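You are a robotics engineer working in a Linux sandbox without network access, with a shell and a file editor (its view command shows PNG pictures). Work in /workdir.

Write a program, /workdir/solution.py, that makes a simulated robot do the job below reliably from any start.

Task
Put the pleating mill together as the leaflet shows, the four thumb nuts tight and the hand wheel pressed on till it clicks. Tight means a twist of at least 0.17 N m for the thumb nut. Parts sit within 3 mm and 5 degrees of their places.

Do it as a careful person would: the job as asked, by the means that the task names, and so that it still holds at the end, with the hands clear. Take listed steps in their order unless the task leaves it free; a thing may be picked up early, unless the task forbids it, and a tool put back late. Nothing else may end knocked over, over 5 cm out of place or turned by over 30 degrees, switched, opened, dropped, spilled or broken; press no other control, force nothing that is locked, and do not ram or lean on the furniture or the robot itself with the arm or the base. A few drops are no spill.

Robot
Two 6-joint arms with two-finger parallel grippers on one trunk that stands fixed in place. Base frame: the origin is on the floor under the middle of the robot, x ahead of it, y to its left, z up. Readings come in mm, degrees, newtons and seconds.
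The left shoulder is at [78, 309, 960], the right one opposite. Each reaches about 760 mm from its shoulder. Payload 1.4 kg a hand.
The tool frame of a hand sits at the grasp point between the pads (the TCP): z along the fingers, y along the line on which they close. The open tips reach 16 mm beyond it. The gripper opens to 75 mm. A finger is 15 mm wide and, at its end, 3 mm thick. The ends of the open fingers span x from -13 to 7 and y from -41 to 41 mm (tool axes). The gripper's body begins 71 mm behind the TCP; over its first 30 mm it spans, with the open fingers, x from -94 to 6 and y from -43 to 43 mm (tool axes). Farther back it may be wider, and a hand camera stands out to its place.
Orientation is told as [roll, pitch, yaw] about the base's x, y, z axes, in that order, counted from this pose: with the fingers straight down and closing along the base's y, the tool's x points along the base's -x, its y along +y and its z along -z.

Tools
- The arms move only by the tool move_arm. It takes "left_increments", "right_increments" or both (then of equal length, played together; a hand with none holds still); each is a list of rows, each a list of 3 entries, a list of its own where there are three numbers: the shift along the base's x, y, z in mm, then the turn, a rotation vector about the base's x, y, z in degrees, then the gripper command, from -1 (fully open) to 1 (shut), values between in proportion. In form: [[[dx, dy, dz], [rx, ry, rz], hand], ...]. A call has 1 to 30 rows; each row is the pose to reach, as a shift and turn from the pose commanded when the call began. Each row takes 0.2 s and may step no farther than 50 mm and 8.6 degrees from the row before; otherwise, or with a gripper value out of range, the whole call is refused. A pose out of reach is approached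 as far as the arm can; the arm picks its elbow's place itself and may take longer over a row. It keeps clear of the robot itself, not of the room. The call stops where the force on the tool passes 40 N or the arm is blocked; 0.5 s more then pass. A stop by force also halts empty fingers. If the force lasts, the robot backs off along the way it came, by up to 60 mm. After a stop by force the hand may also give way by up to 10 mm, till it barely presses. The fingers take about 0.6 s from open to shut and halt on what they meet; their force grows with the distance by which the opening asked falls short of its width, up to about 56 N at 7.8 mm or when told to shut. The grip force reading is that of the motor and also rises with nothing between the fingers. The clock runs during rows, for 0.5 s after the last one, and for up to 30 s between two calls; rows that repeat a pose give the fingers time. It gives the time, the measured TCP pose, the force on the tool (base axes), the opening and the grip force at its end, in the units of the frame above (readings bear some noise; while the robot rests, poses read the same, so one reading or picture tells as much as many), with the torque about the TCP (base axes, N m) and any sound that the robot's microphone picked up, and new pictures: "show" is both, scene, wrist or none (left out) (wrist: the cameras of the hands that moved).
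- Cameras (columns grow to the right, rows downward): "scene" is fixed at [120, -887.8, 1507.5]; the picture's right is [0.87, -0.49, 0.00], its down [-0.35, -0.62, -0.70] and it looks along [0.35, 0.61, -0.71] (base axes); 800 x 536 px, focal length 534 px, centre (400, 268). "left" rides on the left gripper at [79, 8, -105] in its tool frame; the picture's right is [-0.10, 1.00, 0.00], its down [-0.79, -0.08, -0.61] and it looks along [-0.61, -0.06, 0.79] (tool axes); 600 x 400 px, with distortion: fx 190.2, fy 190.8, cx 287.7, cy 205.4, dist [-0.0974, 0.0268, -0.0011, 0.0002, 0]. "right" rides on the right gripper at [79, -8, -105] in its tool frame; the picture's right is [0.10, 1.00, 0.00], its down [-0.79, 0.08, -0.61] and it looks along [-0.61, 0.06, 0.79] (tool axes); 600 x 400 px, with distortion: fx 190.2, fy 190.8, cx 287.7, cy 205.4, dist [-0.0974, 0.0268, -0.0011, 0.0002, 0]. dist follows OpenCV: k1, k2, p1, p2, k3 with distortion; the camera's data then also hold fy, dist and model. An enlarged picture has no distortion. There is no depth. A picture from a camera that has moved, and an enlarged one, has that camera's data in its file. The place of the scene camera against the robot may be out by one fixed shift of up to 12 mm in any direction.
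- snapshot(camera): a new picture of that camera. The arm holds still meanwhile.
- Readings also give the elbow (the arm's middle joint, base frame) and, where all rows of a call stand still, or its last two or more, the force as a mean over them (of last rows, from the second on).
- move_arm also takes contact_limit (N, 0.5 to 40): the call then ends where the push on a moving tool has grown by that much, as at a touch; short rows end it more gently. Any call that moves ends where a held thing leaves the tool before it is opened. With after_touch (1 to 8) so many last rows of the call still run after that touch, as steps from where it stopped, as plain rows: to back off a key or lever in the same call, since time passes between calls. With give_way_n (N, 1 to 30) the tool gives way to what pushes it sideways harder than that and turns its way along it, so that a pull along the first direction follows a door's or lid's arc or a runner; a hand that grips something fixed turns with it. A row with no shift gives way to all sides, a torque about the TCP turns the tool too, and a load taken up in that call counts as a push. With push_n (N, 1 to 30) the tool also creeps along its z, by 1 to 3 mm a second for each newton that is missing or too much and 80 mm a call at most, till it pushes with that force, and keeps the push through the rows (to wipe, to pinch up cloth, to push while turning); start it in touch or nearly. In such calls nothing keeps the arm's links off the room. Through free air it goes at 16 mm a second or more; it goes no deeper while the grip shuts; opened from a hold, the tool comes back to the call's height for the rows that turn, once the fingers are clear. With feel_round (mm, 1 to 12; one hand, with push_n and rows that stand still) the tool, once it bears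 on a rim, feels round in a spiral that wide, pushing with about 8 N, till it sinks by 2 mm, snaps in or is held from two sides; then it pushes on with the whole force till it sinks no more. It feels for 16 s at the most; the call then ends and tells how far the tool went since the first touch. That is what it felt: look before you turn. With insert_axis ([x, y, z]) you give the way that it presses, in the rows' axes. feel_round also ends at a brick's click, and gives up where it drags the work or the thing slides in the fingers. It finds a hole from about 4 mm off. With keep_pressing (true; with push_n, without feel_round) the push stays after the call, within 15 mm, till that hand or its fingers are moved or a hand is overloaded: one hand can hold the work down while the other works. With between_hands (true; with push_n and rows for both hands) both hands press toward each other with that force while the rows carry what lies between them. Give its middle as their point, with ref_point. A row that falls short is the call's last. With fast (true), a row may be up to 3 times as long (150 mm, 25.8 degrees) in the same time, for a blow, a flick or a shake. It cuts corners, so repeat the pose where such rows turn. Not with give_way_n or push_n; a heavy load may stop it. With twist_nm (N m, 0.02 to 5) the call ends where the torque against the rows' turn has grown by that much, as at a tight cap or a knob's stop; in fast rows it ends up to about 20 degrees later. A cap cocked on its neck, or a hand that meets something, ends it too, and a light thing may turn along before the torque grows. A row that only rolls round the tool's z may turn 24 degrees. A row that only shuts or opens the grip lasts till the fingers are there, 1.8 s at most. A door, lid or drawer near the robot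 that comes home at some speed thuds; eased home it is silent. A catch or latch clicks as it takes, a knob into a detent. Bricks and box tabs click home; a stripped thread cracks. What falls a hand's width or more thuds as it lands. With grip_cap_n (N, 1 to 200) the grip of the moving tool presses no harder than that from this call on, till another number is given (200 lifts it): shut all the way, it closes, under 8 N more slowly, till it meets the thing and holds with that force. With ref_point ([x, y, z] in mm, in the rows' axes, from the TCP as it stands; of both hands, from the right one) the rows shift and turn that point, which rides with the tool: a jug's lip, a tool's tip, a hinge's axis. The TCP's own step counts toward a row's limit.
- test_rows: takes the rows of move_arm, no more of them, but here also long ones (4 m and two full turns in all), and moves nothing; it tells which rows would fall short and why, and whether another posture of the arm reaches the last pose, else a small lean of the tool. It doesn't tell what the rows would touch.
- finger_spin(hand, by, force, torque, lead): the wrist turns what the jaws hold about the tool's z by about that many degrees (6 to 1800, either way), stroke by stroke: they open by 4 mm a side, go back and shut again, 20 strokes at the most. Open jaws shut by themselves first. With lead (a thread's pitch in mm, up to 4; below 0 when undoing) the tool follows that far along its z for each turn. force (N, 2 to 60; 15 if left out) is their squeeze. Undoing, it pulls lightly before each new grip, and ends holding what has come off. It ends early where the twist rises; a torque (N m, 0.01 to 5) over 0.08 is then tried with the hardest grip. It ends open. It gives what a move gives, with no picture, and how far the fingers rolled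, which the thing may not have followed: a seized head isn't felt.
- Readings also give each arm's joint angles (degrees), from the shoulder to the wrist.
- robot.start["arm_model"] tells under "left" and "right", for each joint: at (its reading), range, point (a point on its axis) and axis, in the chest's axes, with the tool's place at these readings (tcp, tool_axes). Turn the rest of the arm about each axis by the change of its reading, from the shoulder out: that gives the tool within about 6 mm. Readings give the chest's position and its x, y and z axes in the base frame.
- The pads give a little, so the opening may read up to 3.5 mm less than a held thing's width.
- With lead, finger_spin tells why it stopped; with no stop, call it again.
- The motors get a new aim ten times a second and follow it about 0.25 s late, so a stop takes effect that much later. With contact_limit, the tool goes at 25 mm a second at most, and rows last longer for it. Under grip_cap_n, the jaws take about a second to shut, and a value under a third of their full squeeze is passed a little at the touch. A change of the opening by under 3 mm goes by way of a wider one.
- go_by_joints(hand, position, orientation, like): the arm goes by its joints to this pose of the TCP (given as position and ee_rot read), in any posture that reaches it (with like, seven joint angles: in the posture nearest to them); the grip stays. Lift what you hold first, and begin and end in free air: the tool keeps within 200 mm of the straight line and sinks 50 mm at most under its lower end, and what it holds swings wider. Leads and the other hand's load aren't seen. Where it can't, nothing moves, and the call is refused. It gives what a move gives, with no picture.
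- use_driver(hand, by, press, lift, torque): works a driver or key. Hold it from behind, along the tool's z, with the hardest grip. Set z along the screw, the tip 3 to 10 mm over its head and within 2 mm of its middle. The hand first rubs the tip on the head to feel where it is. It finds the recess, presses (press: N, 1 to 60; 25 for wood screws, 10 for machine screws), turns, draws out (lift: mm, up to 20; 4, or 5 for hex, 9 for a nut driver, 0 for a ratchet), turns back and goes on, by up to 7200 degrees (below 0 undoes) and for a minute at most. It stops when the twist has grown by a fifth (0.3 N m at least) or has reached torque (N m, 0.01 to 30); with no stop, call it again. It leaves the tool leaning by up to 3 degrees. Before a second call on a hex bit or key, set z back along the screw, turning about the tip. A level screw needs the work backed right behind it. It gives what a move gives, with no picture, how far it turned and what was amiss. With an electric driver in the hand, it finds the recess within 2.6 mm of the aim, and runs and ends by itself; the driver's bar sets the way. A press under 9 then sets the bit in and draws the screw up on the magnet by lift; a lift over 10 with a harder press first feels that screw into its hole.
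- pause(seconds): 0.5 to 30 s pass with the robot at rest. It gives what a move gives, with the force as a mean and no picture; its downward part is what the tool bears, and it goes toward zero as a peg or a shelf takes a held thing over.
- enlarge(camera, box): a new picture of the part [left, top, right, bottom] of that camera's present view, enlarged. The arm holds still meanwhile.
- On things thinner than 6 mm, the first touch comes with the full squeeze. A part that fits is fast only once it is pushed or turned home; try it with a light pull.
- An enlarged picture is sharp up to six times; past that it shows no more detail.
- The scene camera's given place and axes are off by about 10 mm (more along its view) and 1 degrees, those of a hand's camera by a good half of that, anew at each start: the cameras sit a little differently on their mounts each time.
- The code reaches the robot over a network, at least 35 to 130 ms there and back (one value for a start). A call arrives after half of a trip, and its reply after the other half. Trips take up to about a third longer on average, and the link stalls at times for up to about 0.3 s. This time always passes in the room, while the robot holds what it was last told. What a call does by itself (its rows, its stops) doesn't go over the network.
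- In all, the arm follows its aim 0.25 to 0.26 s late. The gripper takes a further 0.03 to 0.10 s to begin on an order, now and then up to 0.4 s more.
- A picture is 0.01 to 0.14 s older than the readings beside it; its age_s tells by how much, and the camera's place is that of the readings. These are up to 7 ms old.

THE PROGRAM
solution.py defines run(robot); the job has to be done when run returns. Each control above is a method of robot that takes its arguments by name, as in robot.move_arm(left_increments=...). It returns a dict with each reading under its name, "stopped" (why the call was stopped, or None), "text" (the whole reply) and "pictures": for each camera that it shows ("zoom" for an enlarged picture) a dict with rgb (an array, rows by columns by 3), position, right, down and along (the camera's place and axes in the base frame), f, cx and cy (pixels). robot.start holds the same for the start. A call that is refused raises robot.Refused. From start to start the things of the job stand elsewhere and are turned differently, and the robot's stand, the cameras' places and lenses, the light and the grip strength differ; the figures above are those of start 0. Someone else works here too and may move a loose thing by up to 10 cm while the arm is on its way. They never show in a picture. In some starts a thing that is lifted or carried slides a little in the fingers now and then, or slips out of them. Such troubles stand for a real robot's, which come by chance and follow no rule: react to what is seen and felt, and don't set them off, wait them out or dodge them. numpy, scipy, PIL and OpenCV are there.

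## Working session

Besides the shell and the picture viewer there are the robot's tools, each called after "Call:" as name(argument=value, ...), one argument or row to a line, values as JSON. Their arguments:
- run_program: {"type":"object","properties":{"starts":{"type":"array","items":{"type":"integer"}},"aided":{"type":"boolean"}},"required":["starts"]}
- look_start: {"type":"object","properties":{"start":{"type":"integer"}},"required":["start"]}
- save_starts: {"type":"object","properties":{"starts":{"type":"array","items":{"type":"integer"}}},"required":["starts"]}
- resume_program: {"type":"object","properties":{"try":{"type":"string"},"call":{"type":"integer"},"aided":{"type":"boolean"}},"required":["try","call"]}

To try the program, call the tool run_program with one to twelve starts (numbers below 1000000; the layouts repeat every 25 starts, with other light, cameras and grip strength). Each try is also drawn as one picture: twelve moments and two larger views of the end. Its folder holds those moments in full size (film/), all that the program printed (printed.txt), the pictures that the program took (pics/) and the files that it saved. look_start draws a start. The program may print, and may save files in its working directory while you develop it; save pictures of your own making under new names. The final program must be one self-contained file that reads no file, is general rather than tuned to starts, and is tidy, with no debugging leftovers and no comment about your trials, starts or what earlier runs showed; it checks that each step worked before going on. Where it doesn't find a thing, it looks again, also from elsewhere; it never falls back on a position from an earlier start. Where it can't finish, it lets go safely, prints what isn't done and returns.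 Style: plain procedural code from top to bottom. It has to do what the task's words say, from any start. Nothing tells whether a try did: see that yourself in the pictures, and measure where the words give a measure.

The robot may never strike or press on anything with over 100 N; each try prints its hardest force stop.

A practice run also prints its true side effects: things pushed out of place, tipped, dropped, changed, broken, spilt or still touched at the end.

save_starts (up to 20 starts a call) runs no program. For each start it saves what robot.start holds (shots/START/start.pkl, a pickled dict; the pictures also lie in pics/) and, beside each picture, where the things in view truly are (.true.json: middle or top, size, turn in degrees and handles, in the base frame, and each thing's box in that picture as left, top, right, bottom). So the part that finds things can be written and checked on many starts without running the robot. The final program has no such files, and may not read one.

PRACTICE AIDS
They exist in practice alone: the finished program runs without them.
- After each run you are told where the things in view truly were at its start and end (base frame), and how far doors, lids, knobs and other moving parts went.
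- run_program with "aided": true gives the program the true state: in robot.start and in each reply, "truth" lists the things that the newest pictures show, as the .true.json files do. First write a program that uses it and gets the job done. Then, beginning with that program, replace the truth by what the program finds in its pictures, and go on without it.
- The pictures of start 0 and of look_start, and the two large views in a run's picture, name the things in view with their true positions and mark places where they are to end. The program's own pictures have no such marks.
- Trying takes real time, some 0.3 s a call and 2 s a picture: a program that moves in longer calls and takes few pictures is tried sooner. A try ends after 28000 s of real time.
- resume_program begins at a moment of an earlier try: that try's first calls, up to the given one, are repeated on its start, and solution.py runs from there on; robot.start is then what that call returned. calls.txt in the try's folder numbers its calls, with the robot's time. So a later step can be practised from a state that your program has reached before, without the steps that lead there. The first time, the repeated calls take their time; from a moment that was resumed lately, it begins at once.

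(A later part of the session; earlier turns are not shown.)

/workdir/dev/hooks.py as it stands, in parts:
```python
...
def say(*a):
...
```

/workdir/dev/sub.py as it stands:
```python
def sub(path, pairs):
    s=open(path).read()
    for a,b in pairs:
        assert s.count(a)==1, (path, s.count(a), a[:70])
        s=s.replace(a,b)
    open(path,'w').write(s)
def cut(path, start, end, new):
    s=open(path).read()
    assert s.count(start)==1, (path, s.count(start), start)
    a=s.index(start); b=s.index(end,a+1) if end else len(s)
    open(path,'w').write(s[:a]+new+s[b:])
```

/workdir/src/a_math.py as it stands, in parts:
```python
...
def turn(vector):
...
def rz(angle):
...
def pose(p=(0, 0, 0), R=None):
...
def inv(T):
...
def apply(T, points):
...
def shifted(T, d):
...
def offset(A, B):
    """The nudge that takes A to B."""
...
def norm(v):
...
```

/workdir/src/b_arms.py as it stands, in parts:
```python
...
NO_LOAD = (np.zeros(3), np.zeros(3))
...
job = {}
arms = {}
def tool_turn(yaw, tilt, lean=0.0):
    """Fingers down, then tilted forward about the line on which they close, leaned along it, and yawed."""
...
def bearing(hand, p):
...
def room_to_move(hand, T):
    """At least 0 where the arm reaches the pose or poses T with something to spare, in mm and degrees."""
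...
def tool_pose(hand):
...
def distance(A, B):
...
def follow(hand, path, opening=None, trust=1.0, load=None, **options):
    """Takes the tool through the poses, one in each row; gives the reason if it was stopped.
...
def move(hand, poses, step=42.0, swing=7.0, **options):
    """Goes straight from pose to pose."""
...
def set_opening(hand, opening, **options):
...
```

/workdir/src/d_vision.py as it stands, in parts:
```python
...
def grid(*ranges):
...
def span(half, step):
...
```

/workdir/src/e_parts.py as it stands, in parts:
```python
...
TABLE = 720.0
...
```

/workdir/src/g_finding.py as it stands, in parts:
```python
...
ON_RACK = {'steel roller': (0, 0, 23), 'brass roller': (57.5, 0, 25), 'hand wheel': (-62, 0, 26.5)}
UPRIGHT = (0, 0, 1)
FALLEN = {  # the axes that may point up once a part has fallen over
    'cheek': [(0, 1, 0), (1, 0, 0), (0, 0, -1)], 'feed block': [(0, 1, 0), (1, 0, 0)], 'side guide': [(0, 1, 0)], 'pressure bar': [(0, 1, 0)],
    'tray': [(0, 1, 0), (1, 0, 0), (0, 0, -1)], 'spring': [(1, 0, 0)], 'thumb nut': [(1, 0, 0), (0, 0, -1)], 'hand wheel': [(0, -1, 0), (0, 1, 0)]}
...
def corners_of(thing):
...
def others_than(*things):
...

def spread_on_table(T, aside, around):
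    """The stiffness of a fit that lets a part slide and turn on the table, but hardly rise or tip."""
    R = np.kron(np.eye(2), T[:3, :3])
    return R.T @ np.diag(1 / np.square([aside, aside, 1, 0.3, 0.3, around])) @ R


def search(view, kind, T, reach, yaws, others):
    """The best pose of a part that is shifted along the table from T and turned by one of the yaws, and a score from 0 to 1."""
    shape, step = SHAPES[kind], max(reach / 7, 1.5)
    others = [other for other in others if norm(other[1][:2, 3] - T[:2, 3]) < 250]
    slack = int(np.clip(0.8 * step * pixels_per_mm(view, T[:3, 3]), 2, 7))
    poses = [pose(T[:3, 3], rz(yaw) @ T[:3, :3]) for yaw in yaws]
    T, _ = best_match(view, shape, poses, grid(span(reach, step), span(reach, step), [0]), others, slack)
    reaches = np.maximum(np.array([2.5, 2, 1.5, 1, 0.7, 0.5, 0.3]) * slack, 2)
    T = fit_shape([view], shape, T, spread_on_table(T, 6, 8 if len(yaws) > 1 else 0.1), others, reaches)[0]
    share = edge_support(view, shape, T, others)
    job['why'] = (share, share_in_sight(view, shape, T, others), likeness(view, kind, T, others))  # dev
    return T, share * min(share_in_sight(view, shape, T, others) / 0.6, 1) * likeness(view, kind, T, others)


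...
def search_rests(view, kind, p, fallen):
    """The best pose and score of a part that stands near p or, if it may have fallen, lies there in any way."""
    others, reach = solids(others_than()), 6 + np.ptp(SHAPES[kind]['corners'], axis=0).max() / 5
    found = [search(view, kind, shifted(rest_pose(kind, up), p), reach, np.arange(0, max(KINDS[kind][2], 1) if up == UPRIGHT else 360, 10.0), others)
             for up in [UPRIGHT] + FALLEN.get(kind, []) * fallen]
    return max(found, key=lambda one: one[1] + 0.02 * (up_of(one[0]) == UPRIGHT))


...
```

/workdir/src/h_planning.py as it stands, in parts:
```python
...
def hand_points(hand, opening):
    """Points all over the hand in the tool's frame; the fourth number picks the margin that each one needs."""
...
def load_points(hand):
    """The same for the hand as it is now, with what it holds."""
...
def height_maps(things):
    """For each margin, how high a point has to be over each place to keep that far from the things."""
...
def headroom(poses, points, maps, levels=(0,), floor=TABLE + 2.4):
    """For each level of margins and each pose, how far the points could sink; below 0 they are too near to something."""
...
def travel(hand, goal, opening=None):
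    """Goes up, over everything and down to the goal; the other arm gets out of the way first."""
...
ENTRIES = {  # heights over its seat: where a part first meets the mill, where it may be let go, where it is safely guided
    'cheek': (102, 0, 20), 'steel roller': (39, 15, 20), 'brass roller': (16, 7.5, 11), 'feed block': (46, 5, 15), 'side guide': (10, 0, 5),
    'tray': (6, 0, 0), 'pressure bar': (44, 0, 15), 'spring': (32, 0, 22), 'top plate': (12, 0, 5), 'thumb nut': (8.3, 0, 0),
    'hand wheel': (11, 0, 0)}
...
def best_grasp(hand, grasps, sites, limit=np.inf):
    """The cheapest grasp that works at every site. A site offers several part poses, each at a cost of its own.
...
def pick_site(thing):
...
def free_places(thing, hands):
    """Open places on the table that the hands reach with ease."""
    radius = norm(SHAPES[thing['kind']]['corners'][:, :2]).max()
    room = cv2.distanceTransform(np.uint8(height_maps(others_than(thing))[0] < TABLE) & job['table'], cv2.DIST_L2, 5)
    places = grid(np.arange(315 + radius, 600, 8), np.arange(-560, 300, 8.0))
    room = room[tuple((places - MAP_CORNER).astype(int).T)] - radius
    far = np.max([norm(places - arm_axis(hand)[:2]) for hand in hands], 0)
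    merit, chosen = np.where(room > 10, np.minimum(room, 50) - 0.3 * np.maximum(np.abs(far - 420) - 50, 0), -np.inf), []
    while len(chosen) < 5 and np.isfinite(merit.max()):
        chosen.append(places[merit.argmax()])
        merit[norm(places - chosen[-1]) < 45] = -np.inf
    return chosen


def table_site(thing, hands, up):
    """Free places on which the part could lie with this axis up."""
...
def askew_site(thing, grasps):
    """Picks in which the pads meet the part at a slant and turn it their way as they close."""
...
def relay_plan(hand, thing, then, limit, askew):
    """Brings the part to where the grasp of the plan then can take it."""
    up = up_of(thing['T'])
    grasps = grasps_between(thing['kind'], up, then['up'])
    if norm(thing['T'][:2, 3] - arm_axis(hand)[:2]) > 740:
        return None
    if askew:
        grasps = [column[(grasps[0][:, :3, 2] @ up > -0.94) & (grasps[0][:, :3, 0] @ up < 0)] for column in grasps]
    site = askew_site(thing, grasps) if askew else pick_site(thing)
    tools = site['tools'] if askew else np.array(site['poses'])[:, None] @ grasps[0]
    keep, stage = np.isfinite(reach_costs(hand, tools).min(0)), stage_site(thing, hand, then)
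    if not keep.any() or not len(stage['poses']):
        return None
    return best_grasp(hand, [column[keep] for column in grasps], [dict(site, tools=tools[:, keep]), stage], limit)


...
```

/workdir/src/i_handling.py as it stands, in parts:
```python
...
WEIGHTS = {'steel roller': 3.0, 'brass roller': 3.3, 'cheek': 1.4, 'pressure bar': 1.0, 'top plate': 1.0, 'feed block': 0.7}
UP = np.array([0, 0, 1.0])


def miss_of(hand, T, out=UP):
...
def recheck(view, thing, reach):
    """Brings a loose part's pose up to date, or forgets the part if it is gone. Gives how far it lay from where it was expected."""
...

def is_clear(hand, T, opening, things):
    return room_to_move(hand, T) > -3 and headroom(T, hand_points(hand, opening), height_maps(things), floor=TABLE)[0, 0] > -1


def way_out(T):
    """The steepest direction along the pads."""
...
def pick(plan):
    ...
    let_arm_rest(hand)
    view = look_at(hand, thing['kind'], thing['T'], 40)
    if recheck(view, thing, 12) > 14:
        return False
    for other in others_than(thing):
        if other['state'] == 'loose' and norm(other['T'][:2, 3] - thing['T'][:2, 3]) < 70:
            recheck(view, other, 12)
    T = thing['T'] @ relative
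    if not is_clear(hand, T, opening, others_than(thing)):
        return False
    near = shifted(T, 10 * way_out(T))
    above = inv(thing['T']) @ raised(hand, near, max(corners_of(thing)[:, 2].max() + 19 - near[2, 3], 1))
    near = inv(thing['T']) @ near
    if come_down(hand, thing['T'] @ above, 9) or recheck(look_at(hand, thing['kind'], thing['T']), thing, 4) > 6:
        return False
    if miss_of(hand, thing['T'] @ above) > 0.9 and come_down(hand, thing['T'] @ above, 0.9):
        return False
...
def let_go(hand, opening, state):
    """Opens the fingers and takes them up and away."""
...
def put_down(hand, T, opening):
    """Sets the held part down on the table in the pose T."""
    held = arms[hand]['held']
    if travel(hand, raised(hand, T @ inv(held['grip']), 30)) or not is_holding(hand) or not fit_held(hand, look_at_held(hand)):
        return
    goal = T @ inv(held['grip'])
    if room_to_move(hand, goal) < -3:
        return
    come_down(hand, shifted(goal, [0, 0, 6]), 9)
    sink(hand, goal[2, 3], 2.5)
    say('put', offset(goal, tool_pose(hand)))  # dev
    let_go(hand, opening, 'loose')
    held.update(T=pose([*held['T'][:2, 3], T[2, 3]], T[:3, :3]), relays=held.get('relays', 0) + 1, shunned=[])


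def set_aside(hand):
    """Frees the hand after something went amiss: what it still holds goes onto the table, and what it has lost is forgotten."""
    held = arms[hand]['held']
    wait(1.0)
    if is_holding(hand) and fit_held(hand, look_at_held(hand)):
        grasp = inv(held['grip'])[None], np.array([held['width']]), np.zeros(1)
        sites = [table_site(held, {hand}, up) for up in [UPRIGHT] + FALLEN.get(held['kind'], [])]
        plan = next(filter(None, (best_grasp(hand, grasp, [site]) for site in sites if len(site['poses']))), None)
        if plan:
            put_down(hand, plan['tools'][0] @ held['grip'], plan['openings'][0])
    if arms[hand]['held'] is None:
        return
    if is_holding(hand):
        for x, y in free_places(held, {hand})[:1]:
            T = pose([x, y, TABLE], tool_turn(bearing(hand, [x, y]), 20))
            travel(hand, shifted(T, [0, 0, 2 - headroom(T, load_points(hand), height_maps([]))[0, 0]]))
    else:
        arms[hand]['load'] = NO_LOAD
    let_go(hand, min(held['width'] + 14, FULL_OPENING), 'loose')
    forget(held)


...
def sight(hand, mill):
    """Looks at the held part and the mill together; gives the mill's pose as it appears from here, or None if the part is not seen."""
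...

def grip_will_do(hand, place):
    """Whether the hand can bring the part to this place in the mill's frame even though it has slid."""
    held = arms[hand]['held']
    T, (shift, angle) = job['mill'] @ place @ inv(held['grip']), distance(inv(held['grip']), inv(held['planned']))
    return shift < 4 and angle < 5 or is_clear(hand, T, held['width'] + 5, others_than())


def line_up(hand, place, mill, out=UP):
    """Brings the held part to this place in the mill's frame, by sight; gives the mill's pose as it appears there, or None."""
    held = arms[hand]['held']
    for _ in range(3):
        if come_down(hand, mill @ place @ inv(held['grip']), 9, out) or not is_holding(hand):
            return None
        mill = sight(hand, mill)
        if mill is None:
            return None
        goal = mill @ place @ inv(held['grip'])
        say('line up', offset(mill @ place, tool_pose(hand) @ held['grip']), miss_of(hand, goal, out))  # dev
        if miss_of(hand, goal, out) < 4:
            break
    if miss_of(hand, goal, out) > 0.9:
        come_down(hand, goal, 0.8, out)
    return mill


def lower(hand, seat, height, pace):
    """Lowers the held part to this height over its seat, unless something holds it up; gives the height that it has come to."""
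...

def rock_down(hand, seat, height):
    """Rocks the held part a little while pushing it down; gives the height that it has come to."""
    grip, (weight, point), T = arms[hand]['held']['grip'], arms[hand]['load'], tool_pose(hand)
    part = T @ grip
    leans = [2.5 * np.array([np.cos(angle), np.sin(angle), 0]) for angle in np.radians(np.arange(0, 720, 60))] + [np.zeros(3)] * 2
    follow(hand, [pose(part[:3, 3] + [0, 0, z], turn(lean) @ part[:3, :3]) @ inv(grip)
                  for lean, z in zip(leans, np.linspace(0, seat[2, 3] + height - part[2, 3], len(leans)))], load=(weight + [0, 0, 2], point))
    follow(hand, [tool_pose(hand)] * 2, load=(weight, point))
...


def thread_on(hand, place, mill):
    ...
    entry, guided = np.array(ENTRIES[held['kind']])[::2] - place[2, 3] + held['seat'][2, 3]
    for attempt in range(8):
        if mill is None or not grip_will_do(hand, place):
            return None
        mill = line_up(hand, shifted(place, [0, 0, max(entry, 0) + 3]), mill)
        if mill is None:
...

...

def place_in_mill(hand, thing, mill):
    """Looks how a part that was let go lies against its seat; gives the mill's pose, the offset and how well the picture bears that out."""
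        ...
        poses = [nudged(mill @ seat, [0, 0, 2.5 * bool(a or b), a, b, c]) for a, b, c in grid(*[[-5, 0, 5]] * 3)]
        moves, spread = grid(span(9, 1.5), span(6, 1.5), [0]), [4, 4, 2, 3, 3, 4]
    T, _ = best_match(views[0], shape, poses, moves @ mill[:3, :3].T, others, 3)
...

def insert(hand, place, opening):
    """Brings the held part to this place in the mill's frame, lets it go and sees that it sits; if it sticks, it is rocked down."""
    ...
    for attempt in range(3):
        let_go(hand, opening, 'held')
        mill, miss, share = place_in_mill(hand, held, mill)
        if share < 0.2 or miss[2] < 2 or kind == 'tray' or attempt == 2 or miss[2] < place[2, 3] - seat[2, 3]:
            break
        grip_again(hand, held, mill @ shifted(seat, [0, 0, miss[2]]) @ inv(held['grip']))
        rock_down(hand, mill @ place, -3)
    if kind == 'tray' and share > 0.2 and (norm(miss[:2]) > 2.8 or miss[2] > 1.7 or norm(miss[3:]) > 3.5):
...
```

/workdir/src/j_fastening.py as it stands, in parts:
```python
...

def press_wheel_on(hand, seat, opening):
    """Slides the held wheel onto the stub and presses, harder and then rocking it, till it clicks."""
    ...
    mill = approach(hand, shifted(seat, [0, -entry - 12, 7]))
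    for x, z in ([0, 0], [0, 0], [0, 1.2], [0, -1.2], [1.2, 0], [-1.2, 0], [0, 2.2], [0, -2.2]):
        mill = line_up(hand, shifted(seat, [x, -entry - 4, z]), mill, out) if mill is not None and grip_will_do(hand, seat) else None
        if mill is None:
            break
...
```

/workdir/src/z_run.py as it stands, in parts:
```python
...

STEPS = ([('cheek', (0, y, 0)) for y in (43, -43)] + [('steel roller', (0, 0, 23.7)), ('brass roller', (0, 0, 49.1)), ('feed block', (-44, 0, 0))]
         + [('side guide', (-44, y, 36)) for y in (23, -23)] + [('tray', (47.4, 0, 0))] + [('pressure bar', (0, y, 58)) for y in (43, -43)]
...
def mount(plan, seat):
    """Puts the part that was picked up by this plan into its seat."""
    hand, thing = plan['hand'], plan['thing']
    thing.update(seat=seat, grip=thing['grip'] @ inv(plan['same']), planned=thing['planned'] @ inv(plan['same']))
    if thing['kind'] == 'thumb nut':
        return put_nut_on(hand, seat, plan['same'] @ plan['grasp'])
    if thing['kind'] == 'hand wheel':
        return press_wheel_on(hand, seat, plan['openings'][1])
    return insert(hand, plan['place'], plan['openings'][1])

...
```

```bash
cd /workdir && awk '$1>=770 && $1<=858' runs/030_start59/say.txt | grep -v ' down \| held 0\| mill ' | cut -c1-190; grep -h 'SITS' runs/030_start5[29]/say.txt | grep -v thumb | cut -c1-110; grep -h MARK runs/030_start59/say.txt | awk '{printf "%s %s %s| ", $1,$2,$5}'
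```

```text
 771 c459 v175 PLAN pressure bar right True 8.25 18.00 [27.33  0.   20.65] [(array([419.56,  53.77, 740.65]), 12, 34), (array([ 479.97, -123.77,  809.65]), 12, 73)] [38. 26.]
 784 c463 v176 recheck pressure bar [ 3.26  1.69 -0.48  0.04  0.01 -1.15] 0.79 [0.79 1.   1.  ]
 787 c465 v177 recheck pressure bar [-0.1  -1.33 -0.21  0.01 -0.04 -0.2 ] 0.68 [0.68 1.   1.  ]
 788 c466 v177 at grasp [-1.84 -0.5  -1.32 -0.26 -0.56 -0.01] [1.8, 2.0, 0.8]
 789 c467 v177 shut 17.00 55.00
 791 c468 v177 lifted [-0.71 -1.75 25.33]
 791 c469 v178 held 4 [ 0.91 -0.47  0.08 -0.19 -0.04  0.12] 0.70
 798 c475 v182 line up [ 0.65  0.67  0.46  0.21 -0.17 -0.14] 0.99
 806 c478 v182 lower 35.00 [ 0.09 -0.24 42.19  0.05  0.02  0.31] [1.2, 1.6, 4.1]
 808 c481 v184 line up [-0.43 -1.15 -1.72 -0.05  0.53 -0.3 ] 1.35
 819 c486 v184 lower 35.00 [ 0.06 -0.05 42.32  0.02 -0.27 -0.06] [3.3, 2.2, 3.5]
 821 c489 v186 line up [-0.04 -0.43  0.67  0.07 -0.1   0.03] 0.44
 823 c490 v186 lower 35.00 [-0.31 -0.08 41.89  0.16 -0.2   0.06] [2.0, 1.0, 4.2]
 826 c493 v188 line up [-0.93  0.32 -1.68 -0.36  0.5   0.02] 0.99
 833 c496 v188 lower 35.00 [-0.25  0.07 41.92  0.2  -0.11 -0.13] [-2.2, -0.3, 3.1]
 835 c499 v190 line up [-0.2   0.5   0.81 -0.25 -0.07  0.12] 0.59
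 837 c500 v190 lower 35.00 [-0.19  0.6  42.5  -0.25 -0.07  0.12] [3.8, 1.8, 4.1]
 840 c503 v192 line up [-0.13 -1.2  -1.57 -0.17  0.02 -0.03] 1.22
 848 c507 v192 lower 35.00 [ 0.75 -0.46 35.7   0.32 -0.19  0.09] [0.9, 0.1, 0.0]
 850 c508 v192 lower 16.75 [ 0.86 -0.39 17.07  0.41 -0.18  0.12] [0.2, 1.2, -0.1]
 851 c509 v192 lower -1.50 [ 0.48  0.99 -1.16  0.41 -0.18  0.32] [-0.8, -1.0, 0.8]
 851 c511 v194 IN pressure bar [ 0.92 -0.25 -0.5   0.44 -0.2   0.08] True
 853 c512 v194 opened [ 1.5  -0.69 -1.29]
 857 c516 v196 SITS pressure bar [ 0.01 -0.19 -1.07  0.34 -0.09  0.19] 0.70 117
 857 c516 v196 MARK spring
 857 c516 v196 PLAN spring right True 5.93 15.00 [-3.51  0.   22.62] [(array([337.99,  57.99, 742.77]), 24, 75), (array([530.31, -39.55, 823.62]), 24, 41)] [35. 23.]
 212 c129 v58 SITS cheek [ 0.09 -0.28 -0.03  0.26  0.19  0.06] 0.57 198
 261 c161 v69 SITS cheek [ 0.05  0.03 -0.88 -0.21  0.04  0.03] 0.61 174
 301 c186 v80 SITS steel roller [ 0.14 -0.09  3.88  0.15  0.    0.01] 0.60 97
 317 c197 v82 SITS steel roller [-0.12  0.04  2.61  0.03 -0.   -0.15] 0.57 96
 334 c208 v84 SITS steel roller [-0.09  0.01  2.97  0.14  0.   -0.19] 0.59 96
 394 c242 v95 SITS brass roller [ 0.33  0.13  2.83 -0.18 -0.    0.02] 0.49 113
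 410 c253 v97 SITS brass roller [ 0.08 -0.01  2.46 -0.03 -0.   -0.02] 0.50 112
 429 c265 v99 SITS brass roller [ 0.02 -0.06  3.01  0.09  0.   -0.  ] 0.55 113
 506 c307 v114 SITS feed block [ 0.07 -0.51  0.52 -0.2  -0.22  0.36] 0.51 142
 582 c350 v129 SITS side guide [ 0.05 -0.28  0.35  0.09 -0.03  0.1 ] 0.73 92
 674 c407 v148 SITS side guide [ 0.02 -0.18  0.57 -0.09 -0.16  0.04] 0.81 92
 768 c453 v161 SITS tray [-0.96 -0.48  0.46 -0.13  0.28 -0.  ] 0.53 106
 814 c483 v172 SITS pressure bar [-0.04  0.06  1.67 -0.1  -0.06 -0.08] 0.46 117
 945 c547 v193 SITS pressure bar [ 0.06 -0.33 -1.28  0.12 -0.11  0.2 ] 0.64 116
 994 c578 v205 SITS spring [-0.05  0.   -0.74 -0.01  0.08 -0.  ] 0.40 57
1046 c610 v216 SITS spring [ 0.13  0.04 -1.25 -0.03  0.13  0.  ] 0.45 54
1142 c669 v237 SITS spring [-0.19 -0.1  -1.91  0.03 -0.04 -0.  ] 0.49 54
1264 c738 v260 SITS spring [-0.05  0.    0.71  0.07  0.05  0.  ] 0.53 70
1302 c764 v271 SITS top plate [-0.4  -0.44  0.67 -0.03  0.02  0.15] 0.76 268
2109 c1189 v368 SITS hand wheel [ 0.07  2.19  0.32 -0.11 -0.    0.02] 0.47 105
 260 c150 v69 SITS cheek [ 0.02  0.22 -0.15  0.12 -0.25  0.16] 0.61 181
 339 c201 v86 SITS cheek [ 0.03 -0.22 -0.89 -0.14 -0.12 -0.08] 0.53 166
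 385 c230 v97 SITS steel roller [-0.25  0.09  1.29 -0.04 -0.   -0.12] 0.50 101
 430 c258 v108 SITS brass roller [ 0.13  0.07  2.85 -0.06 -0.    0.08] 0.43 113
 447 c269 v110 SITS brass roller [ 0.22 -0.07  4.07  0.04  0.   -0.11] 0.51 113
 464 c280 v112 SITS brass roller [ 0.19  0.01  3.27 -0.02 -0.   -0.03] 0.49 111
 555 c327 v127 SITS feed block [ 0.   -0.44  0.41  0.04 -0.28  0.21] 0.43 144
 591 c352 v138 SITS side guide [ 0.03  0.22  0.24  0.03 -0.08  0.01] 0.79 92
 642 c387 v151 SITS side guide [-0.03 -0.23 -0.18  0.07 -0.1   0.11] 0.37 91
 695 c413 v160 SITS tray [ 1.01 -0.89  0.3  -0.41  0.23 -0.46] 0.51 151
 743 c444 v171 SITS pressure bar [ 0.05  0.4  -0.88 -0.16 -0.   -0.11] 0.73 105
 857 c516 v196 SITS pressure bar [ 0.01 -0.19 -1.07  0.34 -0.09  0.19] 0.70 117
 890 c541 v207 SITS spring [ 0.01 -0.03 -2.    0.02  0.02  0.  ] 0.40 54
 970 c585 v222 SITS spring [ 0.15  0.15 -1.99 -0.08  0.09 -0.  ] 0.44 55
1020 c615 v233 SITS spring [ 0.03  0.02 -0.4  -0.02 -0.02  0.  ] 0.43 62
1098 c661 v248 SITS spring [ 0.1   0.03 -1.99 -0.    0.04  0.  ] 0.47 54
1138 c687 v259 SITS top plate [ 0.78  0.29 -0.72  0.02 -0.03  0.01] 0.67 217
1967 c1147 v360 SITS hand wheel [-0.48  2.37  0.29  0.01  0.   -0.04] 0.49 105
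210 c122 cheek| 260 c150 cheek| 339 c201 steel| 385 c230 brass| 464 c280 feed| 555 c327 side| 591 c352 side| 642 c387 tray| 695 c413 pressure| 743 c444 pressure| 857 c516 spring| 890 c541 spring| 970 c585 spring| 1020 c615 spring| 1098 c661 top| 1138 c687 thumb| 1326 c801 thumb| 1501 c897 thumb| 1682 c997 thumb| 1882 c1103 hand| 
```

```bash
cd /workdir && python - <<'E'
exec(open('dev/sub.py').read())
H='src/i_handling.py'
sub('src/h_planning.py',[
("""    site = askew_site(thing, grasps) if askew else pick_site(thing)
""","""    if not len(grasps[0]):
        return None
    site = askew_site(thing, grasps) if askew else pick_site(thing)
"""),
("np.where(room > 10, np.minimum(room, 50)","np.where(room > min(10, room.max() - 1), np.minimum(room, 50)"),
])
sub('src/g_finding.py',[
('''def spread_on_table(T, aside, around):
    """The stiffness of a fit that lets a part slide and turn on the table, but hardly rise or tip."""
    R = np.kron(np.eye(2), T[:3, :3])
    return R.T @ np.diag(1 / np.square([aside, aside, 1, 0.3, 0.3, around])) @ R
''','''def spread_on_table(view, T, around):
    """The stiffness of a fit that lets a part slide and turn on the table but not tip; its height shows only from close by."""
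    R, close = np.kron(np.eye(2), T[:3, :3]), norm(T[:3, 3] - view['T'][:3, 3]) < 225
    return R.T @ np.diag(1 / np.square([6, 6, 3 if close else 1, 0.3, 0.3, around])) @ R
'''),
("spread_on_table(T, 6, 8 if","spread_on_table(view, T, 8 if"),
("one[1] + 0.02 * (up_of","one[1] + 0.05 * (up_of"),
])
sub(H,[
('''def is_clear(hand, T, opening, things):
    return room_to_move(hand, T) > -3 and headroom(T, hand_points(hand, opening), height_maps(things), floor=TABLE)[0, 0] > -1
''','''def is_clear(hand, T, opening, things, floor=TABLE):
    return room_to_move(hand, T) > -3 and headroom(T, hand_points(hand, opening), height_maps(things), floor=floor)[0, 0] > -1
'''),
("    if not is_clear(hand, T, opening, others_than(thing)):","    if not is_clear(hand, T, opening, others_than(thing), min(TABLE, corners_of(thing)[:, 2].min())):"),
('''    goal = T @ inv(held['grip'])
    if room_to_move(hand, goal) < -3:
''','''    goal = T @ inv(held['grip'])
    goal = shifted(goal, [0, 0, np.clip(-headroom(goal, hand_points(hand, opening), height_maps([]), floor=TABLE)[0, 0], 0, 8)])
    if room_to_move(hand, goal) < -3:
'''),
('''        sites = [table_site(held, {hand}, up) for up in [UPRIGHT] + FALLEN.get(held['kind'], [])]
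        plan = next(filter(None, (best_grasp(hand, grasp, [site]) for site in sites if len(site['poses']))), None)
        if plan:
            put_down(hand, plan['tools'][0] @ held['grip'], plan['openings'][0])
''','''        sites = [table_site(held, {hand}, up) for up in [UPRIGHT] + FALLEN.get(held['kind'], [])]
        for site in [dict(pick_site(held), shunned=[])] * (held['kind'] in ON_RACK) + sites:
            plan = best_grasp(hand, grasp, [dict(site, poses=[shifted(T, [0, 0, 8]) for T in site['poses']])])
            if plan:
                put_down(hand, site['poses'][plan['choices'][0]], plan['openings'][0])
                break
'''),
('''        for x, y in free_places(held, {hand})[:1]:
            T = pose([x, y, TABLE], tool_turn(bearing(hand, [x, y]), 20))
            travel(hand, shifted(T, [0, 0, 2 - headroom(T, load_points(hand), height_maps([]))[0, 0]]))
''','''        x, y = free_places(held, {hand})[0]
        T = pose([x, y, TABLE], tool_turn(bearing(hand, [x, y]), 20))
        travel(hand, shifted(T, [0, 0, 2 - headroom(T, load_points(hand), height_maps([]))[0, 0]]))
'''),
])
cut(H,'def grip_will_do','def line_up','''def place_for(hand, place, leeway=0):
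    """This place in the mill's frame, raised within the leeway if the part has slid so that the hand would not fit there; or None."""
    held = arms[hand]['held']
    shift, angle = distance(inv(held['grip']), inv(held['planned']))
    for height in np.arange(0, max(leeway, 1), 1.5) if shift > 1.5 or angle > 3 else ():
        if is_clear(hand, job['mill'] @ shifted(place, [0, 0, height]) @ inv(held['grip']), held['opening'], others_than()):
            return shifted(place, [0, 0, height])
    return place if shift < 4 and angle < 5 else None


''')
cut(H,'def rock_down','def place_in_mill','''def rock_down(hand, seat, height, push, aside):
    """Rocks the held part and rubs it round a little while it is pushed down; gives the height that it has come to."""
    grip, (weight, point), T = arms[hand]['held']['grip'], arms[hand]['load'], tool_pose(hand)
    part, path = T @ grip, []
    for angle, z in zip(range(0, 1080, 60), np.minimum(np.arange(18) / 8, 1) * (seat[2, 3] + height - part[2, 3])):
        swing = min(angle / 240, 1, (1020 - angle) / 180)
        path.append(pose(part[:3, 3] + rz(0.65 * angle) @ [aside * swing, 0, z], turn(rz(angle) @ [2.5 * swing, 0, 0]) @ part[:3, :3]) @ inv(grip))
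    follow(hand, path, load=(weight + [0, 0, push], point))
    follow(hand, [tool_pose(hand)] * 2, load=(weight, point))
    say('rocked', push, offset(seat, tool_pose(hand) @ grip))  # dev
    return (tool_pose(hand) @ grip)[2, 3] - seat[2, 3]


def thread_on(hand, planned, mill):
    """Lowers the held part onto its posts or pins or into its slots, till they guide it. Gives the mill's pose as it appears, or None."""
    held = arms[hand]['held']
    for x, y in AIMS:
        place = place_for(hand, planned, ENTRIES[held['kind']][2] - 2 - (planned - held['seat'])[2, 3])
        if place is None:
            return None
        entry, guided = np.array(ENTRIES[held['kind']])[::2] - (place - held['seat'])[2, 3]
        mill = line_up(hand, shifted(place, [x, y, max(entry, 0) + 3]), mill)
        if mill is None:
            return None
        reached = lower(hand, mill @ place, max(entry - 9, -1.5), 2.2)
        if reached > max(entry - 3.5, guided, 4):
            reached = rock_down(hand, mill @ place, entry - 7, 0, 4.5)
        if reached < entry - 3.5 and entry > 7.5:
            reached = lower(hand, mill @ place, -1.5, 6)
        if max(4, guided) < reached < entry - 3.5:
            reached = rock_down(hand, mill @ place, max(reached - 20, -1.5), 2, 2)
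            reached = lower(hand, mill @ place, -1.5, 6)
        if reached < max(4, guided):
            seen = sight(hand, mill)
            miss = offset((mill if seen is None else seen) @ place, tool_pose(hand) @ held['grip'])
            say('IN', held['kind'], miss, seen is not None, (place - held['seat'])[2, 3])  # dev
            if seen is not None and norm(miss[:2]) < 3.5 and miss[2] < max(4, guided) + 2 and norm(miss[3:]) < 8:
                held['place'] = place
                return seen
        if reached < entry - 3.5:
            move(hand, [shifted(tool_pose(hand), [0, 0, max(entry, 0) + 3 - reached])], 6)
    return None


def lay_in(hand, place, mill):
    """Sets the tray's front edge down in the pocket, shakes it in between the side walls and draws it to the front wall.

    Gives the mill's pose as it appears, or None."""
    held = arms[hand]['held']
    mill = None if place_for(hand, place) is None else line_up(hand, shifted(place, [4, 0, 9]), mill)
    if mill is None:
        return None
    move(hand, [mill @ shifted(place, p) @ inv(held['grip']) for p in ([4, 0, -3], [4, 4, -4], [4, -4, -4], [3, 3, -4])], 2.2, trust=0)
    edge = apply(held['grip'], [-25, 0, 0])
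    for pull in (1.5, 2.5, 3.5, 5):
        path = [mill @ shifted(place, [0, y, -3]) @ inv(held['grip']) for y in (0, -2, -4, -4, 0, 4, 4, 2, 0, 0)]
        follow(hand, path, trust=0, load=(pull * mill[:3, 0], edge))
        seen = sight(hand, mill)
        mill = mill if seen is None else seen
        miss = apply(inv(mill) @ tool_pose(hand), edge) - apply(place, [-25, 0, 0])
        say('lay', pull, miss, job['reply'][hand + '_force'])  # dev
        if miss[0] < 1.6 and miss[2] < 2.5:
            break
    follow(hand, path[-1:] * 2, trust=0, load=(0.6 * mill[:3, 0], edge))
    set_opening(hand, held['opening'])
    move(hand, [shifted(path[-1], 14 * way_out(path[-1]))], 4, load=NO_LOAD)
    return mill


''')
sub(H,[
("grid(span(9, 1.5), span(6, 1.5), [0])","grid(span(13, 1.5) + 7.5, span(9, 1.5), [0])"),
("UP = np.array([0, 0, 1.0])\n","UP = np.array([0, 0, 1.0])\nAIMS = [(0, 0), (0.8, 0), (-0.7, 0), (0.4, 0.8), (0.4, -0.8), (1.5, 0), (-1.4, 0), (0, 1.5), (0, -1.5)]\n"),
("def insert(hand, place, opening):","def insert(hand, place):"),
("""        let_go(hand, opening, 'held')
        mill, miss, share = place_in_mill(hand, held, mill)
        if share < 0.2 or miss[2] < 2 or kind == 'tray' or attempt == 2 or miss[2] < place[2, 3] - seat[2, 3]:
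            break
""","""        let_go(hand, held['opening'], 'held')
        mill, miss, share = place_in_mill(hand, held, mill)
        if share < 0.2 or kind == 'tray' or attempt == 2 or miss[2] < max(5.5 if 'roller' in kind else 2.2, (held['place'] - seat)[2, 3]):
            break
"""),
("rock_down(hand, mill @ place, -3)","rock_down(hand, mill @ held['place'], -3, 2, 2)"),
])
sub('src/j_fastening.py',[
("""    for attempt in range(8):
        mill = line_up(hand, shifted(tip, [0, 0, 5]), mill) if mill is not None and grip_will_do(hand, tip) else None
""","""    for x, y in AIMS[:1] + AIMS:
        mill = None if mill is None or place_for(hand, tip) is None else line_up(hand, shifted(tip, [x, y, 5]), mill)
"""),
("def press_wheel_on(hand, seat, opening):","def press_wheel_on(hand, seat):"),
("""    for x, z in ([0, 0], [0, 0], [0, 1.2], [0, -1.2], [1.2, 0], [-1.2, 0], [0, 2.2], [0, -2.2]):
        mill = line_up(hand, shifted(seat, [x, -entry - 4, z]), mill, out) if mill is not None and grip_will_do(hand, seat) else None
""","""    for z, x in 1.4 * np.array(AIMS[:1] + AIMS):
        mill = None if mill is None or place_for(hand, seat) is None else line_up(hand, shifted(seat, [x, -entry - 4, z]), mill, out)
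"""),
("let_go(hand, opening, 'held')","let_go(hand, held['opening'], 'held')"),
])
sub('src/z_run.py',[
("""    thing.update(seat=seat, grip=thing['grip'] @ inv(plan['same']), planned=thing['planned'] @ inv(plan['same']))
""","""    thing.update(seat=seat, place=plan['place'], opening=plan['openings'][1], grip=thing['grip'] @ back, planned=thing['planned'] @ back)
"""),
("    hand, thing = plan['hand'], plan['thing']\n    thing.update(seat","    hand, thing, back = plan['hand'], plan['thing'], inv(plan['same'])\n    thing.update(seat"),
("press_wheel_on(hand, seat, plan['openings'][1])","press_wheel_on(hand, seat)"),
("insert(hand, plan['place'], plan['openings'][1])","insert(hand, plan['place'])"),
("(0, 0, 23.7)), ('brass roller', (0, 0, 49.1))","(0, 0, 24)), ('brass roller', (0, 0, 49.8))"),
])
E
grep -n "grip_will_do" src/*.py; sed -n '/^def insert/,/^def has_strayed/p' src/i_handling.py; python build.py
```

```text
def insert(hand, place):
    """Brings the held part to this place in the mill's frame, lets it go and sees that it sits; if it sticks, it is rocked down."""
    held = arms[hand]['held']
    kind, seat = held['kind'], held['seat']
    mill = approach(hand, shifted(place, [0, 0, max(seat[2, 3] + ENTRIES[kind][0] - place[2, 3], 0) + 10]))
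    mill = None if mill is None else lay_in(hand, place, mill) if kind == 'tray' else thread_on(hand, place, mill)
    if mill is None:
        return False
    for attempt in range(3):
        let_go(hand, held['opening'], 'held')
        mill, miss, share = place_in_mill(hand, held, mill)
        if share < 0.2 or kind == 'tray' or attempt == 2 or miss[2] < max(5.5 if 'roller' in kind else 2.2, (held['place'] - seat)[2, 3]):
            break
        grip_again(hand, held, mill @ shifted(seat, [0, 0, miss[2]]) @ inv(held['grip']))
        rock_down(hand, mill @ held['place'], -3, 2, 2)
    if kind == 'tray' and share > 0.2 and (norm(miss[:2]) > 2.8 or miss[2] > 1.7 or norm(miss[3:]) > 3.5):
        held.update(T=job['mill'] @ nudged(seat, miss), state='loose')
        return False
    held.update(T=job['mill'] @ seat, state='placed')
    return share >= 0.2 or not has_strayed(held)


def has_strayed(thing):
2328 lines
```

```bash
cd /workdir && python - <<'E'
import re,glob,numpy as np
for f in sorted(glob.glob('runs/0[23]*/say.txt')):
    last='';n=0;picks=0
    for l in open(f):
        picks+=' lifted ' in l
        m=re.search(r' held (\d* ?)\[(.*?)\] (.*)',l)
        if m and 'lifted' not in last:
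            x=np.array(m.group(2).split(),float)
            if np.linalg.norm(x[:3])>1.5 or m.group(1).strip() not in ('','0'): print(f[5:16],l.strip()[:110]); n+=1
        last=l
    if picks>5: print(f[5:16],'picks',picks)
E
```

```text
021_start27 350 c227 v3 held [ 0.23  0.02 -1.52 -0.02 -1.   -0.14] 0.45
022_start26 283 c161 v68 held [-1.26  0.13  1.79  0.03 -0.84  0.2 ] 0.50
022_start26 333 c190 v79 held [-0.91  0.2   1.26 -0.06 -0.49 -0.16] 0.50
022_start28 152 c84 v45 held [ 1.03  0.07 -1.32 -0.09  0.24  0.08] 0.71
022_start28 199 c112 v55 held [ 2.12 -0.64 -2.35 -0.51  0.27  0.08] 0.68
022_start28 244 c138 v65 held [-1.66  0.02  0.78  0.05 -3.03  0.22] 0.44
022_start29 312 c175 v73 held [-0.64  0.18  1.53 -0.01 -0.85 -0.02] 0.45
022_start29 487 c279 v116 held [ 1.42  0.49 -1.72  0.22  0.53  0.18] 0.42
022_start29 631 c361 v143 held [-1.22  0.01 -1.61 -0.02 -0.76  0.07] 0.75
022_start29 857 c500 v193 held [ 0.71 -0.05 -2.25 -0.11  2.15  0.16] 0.73
022_start29 picks 16
022_start36 154 c84 v44 held [-7.34  0.53 -0.38 -0.72  6.13  0.26] 0.73
023_start29 854 c500 v4 held [ 0.94  0.01  3.95  0.03  2.04 -0.04] 0.70
024_start29 1036 c603 v9 held [ 2.24 -0.14 -1.28 -0.18 -6.67 -0.04] 0.22
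024_start29 1042 c609 v12 held [ 0.13  0.01 -1.54 -0.08  1.86 -0.02] 0.27
025_start29 846 c496 v4 held [ 3.07  0.2  -3.35 -0.01 -1.27  0.01] 0.46
029_start29 852 c499 v4 held [ 1.31  0.19  2.97 -0.05  1.25  0.07] 0.72
030_start52 378 c228 v89 held 4 [-0.05  0.02  2.34  0.05  3.31  0.13] 0.48
030_start52 460 c277 v103 held 0 [-0.74  0.   -1.34  0.01 -0.49 -0.12] 0.53
030_start52 460 c277 v103 held 4 [-0.71  0.03 -2.64  0.11  1.62 -0.04] 0.76
030_start52 712 c423 v152 held 4 [-1.99  0.21 -4.14  0.53 -1.11 -0.1 ] 0.44
030_start52 752 c442 v157 held 4 [-0.36  0.03  0.17  0.05  0.55  0.04] 0.36
030_start52 752 c442 v157 held 10 [ 3.09  0.02 -2.77 -0.09 -9.4  -0.16] 0.33
030_start52 755 c445 v159 held 4 [-0.22 -0.    0.19  0.1   0.55 -0.02] 0.36
030_start52 755 c445 v159 held 10 [ 3.04  0.   -2.43  0.02 -9.25 -0.24] 0.33
030_start52 1518 c886 v301 held 4 [ 0.41  0.03  0.11  0.03 -3.91 -0.  ] 0.32
030_start52 1526 c893 v305 held 4 [-0.19  0.06  0.83  0.03 -3.33 -0.01] 0.32
030_start52 1526 c893 v305 held 10 [-0.26  0.07  0.94 -0.01 -3.43  0.  ] 0.33
030_start52 2084 c1171 v362 held 4 [-1.74 -0.31 -4.62 -0.19  0.01 -0.19] 0.60
030_start52 picks 29
030_start59 548 c322 v125 held 4 [-0.07  0.24  0.17  0.34  0.49  0.28] 0.57
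030_start59 548 c322 v125 held 10 [-0.07  0.24  0.17  0.34  0.49  0.28] 0.57
030_start59 885 c536 v205 held 4 [-0.71 -0.23  0.65 -0.06  1.38  0.02] 0.47
030_start59 1746 c1029 v331 held 4 [ 0.17 -0.38 -1.67 -0.28  3.52  0.02] 0.36
030_start59 picks 27
030_start61 317 c182 v74 held 4 [ 1.52 -0.18 -2.33 -0.07  0.26 -0.31] 0.50
030_start61 picks 11
```

```bash
cd /workdir
cp -r src /tmp/src_031; ALL= timeout 500 python dev/t_plan.py 0 2>&1 | tail -8 | cut -c1-160
```

```text
layout 0 (555.5, -180)
cheek        rel r c14.2 w18 g[19  0 51]  | [633 -29 771] tilt41 lean-20 yaw  83 room 20 open40 | [402 -67 771] tilt36 lean -0 yaw -45 room 53 open30 4s
tray         DIR r c14.0 w 3 g[24  5 32]  | [ 499 -493  752] tilt24 lean -0 yaw-103 room 60 open23 | [ 618 -175  773] tilt27 lean-13 yaw  90 room 23 open 8 10s
   pitch [  0. -13.   0.]
thumb nut    rel r c29.3 w23 g[ 9  0 23]  | [664 -99 743] tilt49 lean 10 yaw -40 room  2 open45 | [ 402 -160  743] tilt48 lean -0 yaw -60 room 28 open35 3s
```

Call:
run_program(
  starts=[50,61,54,55],
)

```text
start 50: the program ran to its end; ended at 741 s after 406 calls; force stops 0; side effects: none; picture: runs/031_start50/film.png
truly, at the start (base frame, mm): steel roller middle [501.0, -353.0, 743.0], turned -16.0 degrees; brass roller middle [557.0, -366.0, 745.0], turned -21.0 degrees; slotted cheek middle [637.0, -11.0, 749.0], turned -7.0 degrees; pressure bar middle [405.0, 146.0, 726.0], turned -106.0 degrees; side guide middle [538.0, 26.0, 728.0], turned 81.0 degrees; slotted cheek middle [667.0, -287.0, 749.0], turned -125.0 degrees; pressure bar middle [534.0, 195.0, 726.0], turned 101.0 degrees; side guide middle [496.0, -46.0, 728.0], turned 127.0 degrees; feed block middle [630.0, 142.0, 738.0], turned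 72.0 degrees; catch tray middle [523.0, -493.0, 731.0], turned 77.0 degrees; top plate middle [452.0, -626.0, 732.0], turned -73.0 degrees; die spring middle [386.0, 17.0, 730.0], turned -152.0 degrees; die spring middle [403.0, 99.0, 730.0], turned -146.0 degrees; die spring middle [427.0, -217.0, 730.0], turned 162.0 degrees; die spring middle [453.0, 198.0, 730.0], turned 54.0 degrees; hand wheel middle [445.0, -323.0, 747.0], turned 91.0 degrees
truly, at the end (base frame, mm): steel roller middle [555.0, -187.0, 756.0], turned -180.0 degrees; brass roller middle [556.0, -180.0, 782.0], turned -175.0 degrees; slotted cheek middle [556.0, -223.0, 761.0], turned -90.0 degrees; pressure bar middle [405.0, 146.0, 726.0], turned -106.0 degrees; side guide middle [511.0, -204.0, 776.0], turned 91.0 degrees; slotted cheek middle [556.0, -137.0, 761.0], turned -90.0 degrees; pressure bar middle [534.0, 195.0, 726.0], turned 101.0 degrees; side guide middle [511.0, -158.0, 776.0], turned 90.0 degrees; feed block middle [511.0, -181.0, 750.0], turned -90.0 degrees; catch tray middle [610.0, -181.0, 746.0], turned -92.0 degrees; top plate middle [452.0, -626.0, 732.0], turned -73.0 degrees; die spring middle [386.0, 17.0, 730.0], turned -152.0 degrees; die spring middle [403.0, 99.0, 730.0], turned -146.0 degrees; die spring middle [427.0, -217.0, 730.0], turned 162.0 degrees; die spring middle [453.0, 198.0, 730.0], turned 54.0 degrees; hand wheel middle [444.0, -323.0, 747.0], turned 146.0 degrees
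Not done: tray, pressure bar, pressure bar, spring, spring, spring, spring, top plate, thumb nut, thumb nut, thumb nut, thumb nut, hand wheel
wall 1079 cpu 191 views 152

start 61: the program ran to its end; ended at 1670 s after 729 calls; force stops 0; side effects: none; picture: runs/031_start61/film.png
truly, at the start (base frame, mm): steel roller middle [542.0, -357.0, 743.0], turned 7.0 degrees; brass roller middle [599.0, -347.0, 745.0], turned 2.0 degrees; slotted cheek middle [560.0, 31.0, 749.0], turned -16.0 degrees; pressure bar middle [631.0, 53.0, 726.0], turned -10.0 degrees; side guide middle [618.0, 213.0, 728.0], turned -138.0 degrees; slotted cheek middle [710.0, 178.0, 749.0], turned 22.0 degrees; pressure bar middle [439.0, 147.0, 726.0], turned 62.0 degrees; side guide middle [422.0, 50.0, 728.0], turned 109.0 degrees; feed block middle [486.0, 269.0, 738.0], turned 30.0 degrees; catch tray middle [523.0, -244.0, 731.0], turned 96.0 degrees; top plate middle [541.0, -576.0, 732.0], turned -10.0 degrees; die spring middle [392.0, 88.0, 730.0], turned -100.0 degrees; die spring middle [514.0, 132.0, 730.0], turned -119.0 degrees; die spring middle [584.0, 134.0, 730.0], turned -165.0 degrees; die spring middle [437.0, -145.0, 730.0], turned -46.0 degrees; hand wheel middle [479.0, -351.0, 747.0], turned 113.0 degrees
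truly, at the end (base frame, mm): steel roller middle [556.0, -138.0, 756.0], turned 180.0 degrees; brass roller middle [555.0, -130.0, 782.0], turned 180.0 degrees; slotted cheek middle [555.0, -87.0, 761.0], turned -90.0 degrees; pressure bar middle [631.0, 53.0, 726.0], turned -10.0 degrees; side guide middle [511.0, -154.0, 776.0], turned -90.0 degrees; slotted cheek middle [555.0, -173.0, 761.0], turned 90.0 degrees; pressure bar middle [439.0, 147.0, 726.0], turned 62.0 degrees; side guide middle [511.0, -107.0, 776.0], turned 89.0 degrees; feed block middle [511.0, -131.0, 750.0], turned 90.0 degrees; catch tray middle [615.0, -131.0, 746.0], turned -92.0 degrees; top plate middle [541.0, -576.0, 732.0], turned -10.0 degrees; die spring middle [392.0, 88.0, 730.0], turned -100.0 degrees; die spring middle [514.0, 132.0, 730.0], turned -119.0 degrees; die spring middle [584.0, 134.0, 730.0], turned -165.0 degrees; die spring middle [437.0, -145.0, 730.0], turned -46.0 degrees; hand wheel middle [479.0, -351.0, 747.0], turned 2.0 degrees
Not done: tray, pressure bar, pressure bar, spring, spring, spring, spring, top plate, thumb nut, thumb nut, thumb nut, thumb nut, hand wheel
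wall 2266 cpu 592 views 260

start 54: the program ran to its end; ended at 2136 s after 1213 calls; force stops 0; side effects: none; picture: runs/031_start54/film.png
truly, at the start (base frame, mm): steel roller middle [559.0, -219.0, 743.0], turned 6.0 degrees; brass roller middle [616.0, -211.0, 745.0], turned 1.0 degrees; slotted cheek middle [430.0, 259.0, 749.0], turned -82.0 degrees; pressure bar middle [433.0, 182.0, 726.0], turned 129.0 degrees; side guide middle [487.0, 322.0, 728.0], turned -118.0 degrees; slotted cheek middle [360.0, 14.0, 749.0], turned 106.0 degrees; pressure bar middle [610.0, 137.0, 726.0], turned 160.0 degrees; side guide middle [536.0, 205.0, 728.0], turned 15.0 degrees; feed block middle [596.0, 384.0, 738.0], turned 58.0 degrees; catch tray middle [644.0, -71.0, 731.0], turned 102.0 degrees; top plate middle [397.0, -276.0, 732.0], turned -177.0 degrees; die spring middle [436.0, 413.0, 730.0], turned -149.0 degrees; die spring middle [473.0, -93.0, 730.0], turned 159.0 degrees; die spring middle [708.0, 136.0, 730.0], turned -22.0 degrees; die spring middle [603.0, 205.0, 730.0], turned 70.0 degrees; hand wheel middle [496.0, -212.0, 747.0], turned 112.0 degrees
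truly, at the end (base frame, mm): steel roller middle [505.0, 13.0, 756.0], turned 0.0 degrees; brass roller middle [505.0, 20.0, 782.0], turned 179.0 degrees; slotted cheek middle [505.0, -24.0, 761.0], turned -90.0 degrees; pressure bar middle [505.0, 63.0, 795.0], turned 90.0 degrees; side guide middle [461.0, 43.0, 776.0], turned -90.0 degrees; slotted cheek middle [505.0, 63.0, 761.0], turned 90.0 degrees; pressure bar middle [505.0, -23.0, 795.0], turned 90.0 degrees; side guide middle [461.0, -3.0, 776.0], turned 90.0 degrees; feed block middle [461.0, 20.0, 750.0], turned 90.0 degrees; catch tray middle [554.0, 20.0, 743.0], turned 91.0 degrees; top plate middle [506.0, 21.0, 834.0], turned -90.0 degrees; die spring middle [531.0, 63.0, 811.0], turned -80.0 degrees; die spring middle [531.0, -23.0, 811.0], turned 90.0 degrees; die spring middle [479.0, -23.0, 811.0], turned -47.0 degrees; die spring middle [479.0, 63.0, 811.0], turned -17.0 degrees; hand wheel middle [505.0, -46.0, 756.0], turned 0.0 degrees
The mill is put together: the nuts are tight and the wheel has clicked on.
wall 3190 cpu 376 views 400

start 55: the program ran to its end; ended at 1954 s after 1108 calls; force stops 1, the hardest at 48 N; side effects: none; picture: runs/031_start55/film.png
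truly, at the start (base frame, mm): steel roller middle [547.0, -386.0, 743.0], turned -14.0 degrees; brass roller middle [603.0, -398.0, 745.0], turned -19.0 degrees; slotted cheek middle [666.0, -57.0, 749.0], turned -180.0 degrees; pressure bar middle [556.0, 7.0, 726.0], turned -1.0 degrees; side guide middle [416.0, 218.0, 728.0], turned 173.0 degrees; slotted cheek middle [614.0, 68.0, 749.0], turned 91.0 degrees; pressure bar middle [499.0, 143.0, 726.0], turned -38.0 degrees; side guide middle [515.0, 249.0, 728.0], turned -26.0 degrees; feed block middle [597.0, 181.0, 738.0], turned -24.0 degrees; catch tray middle [551.0, -547.0, 731.0], turned 85.0 degrees; top plate middle [373.0, -540.0, 732.0], turned -97.0 degrees; die spring middle [459.0, -15.0, 730.0], turned -176.0 degrees; die spring middle [481.0, -260.0, 730.0], turned 101.0 degrees; die spring middle [354.0, 160.0, 730.0], turned -179.0 degrees; die spring middle [399.0, 60.0, 730.0], turned -59.0 degrees; hand wheel middle [490.0, -358.0, 747.0], turned 92.0 degrees
truly, at the end (base frame, mm): steel roller middle [505.0, -138.0, 756.0], turned -180.0 degrees; brass roller middle [505.0, -129.0, 782.0], turned 180.0 degrees; slotted cheek middle [505.0, -173.0, 761.0], turned 90.0 degrees; pressure bar middle [505.0, -173.0, 795.0], turned -91.0 degrees; side guide middle [461.0, -154.0, 776.0], turned 90.0 degrees; slotted cheek middle [505.0, -87.0, 761.0], turned -90.0 degrees; pressure bar middle [505.0, -87.0, 795.0], turned -90.0 degrees; side guide middle [461.0, -108.0, 776.0], turned -90.0 degrees; feed block middle [461.0, -130.0, 750.0], turned -90.0 degrees; catch tray middle [552.0, -131.0, 743.0], turned -90.0 degrees; top plate middle [505.0, -130.0, 834.0], turned -90.0 degrees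; die spring middle [531.0, -173.0, 811.0], turned -165.0 degrees; die spring middle [531.0, -87.0, 811.0], turned 21.0 degrees; die spring middle [479.0, -173.0, 811.0], turned 137.0 degrees; die spring middle [479.0, -87.0, 811.0], turned -57.0 degrees; hand wheel middle [505.0, -196.0, 756.0], turned 180.0 degrees
The mill is put together: the nuts are tight and the wheel has clicked on.
wall 2799 cpu 292 views 363
```

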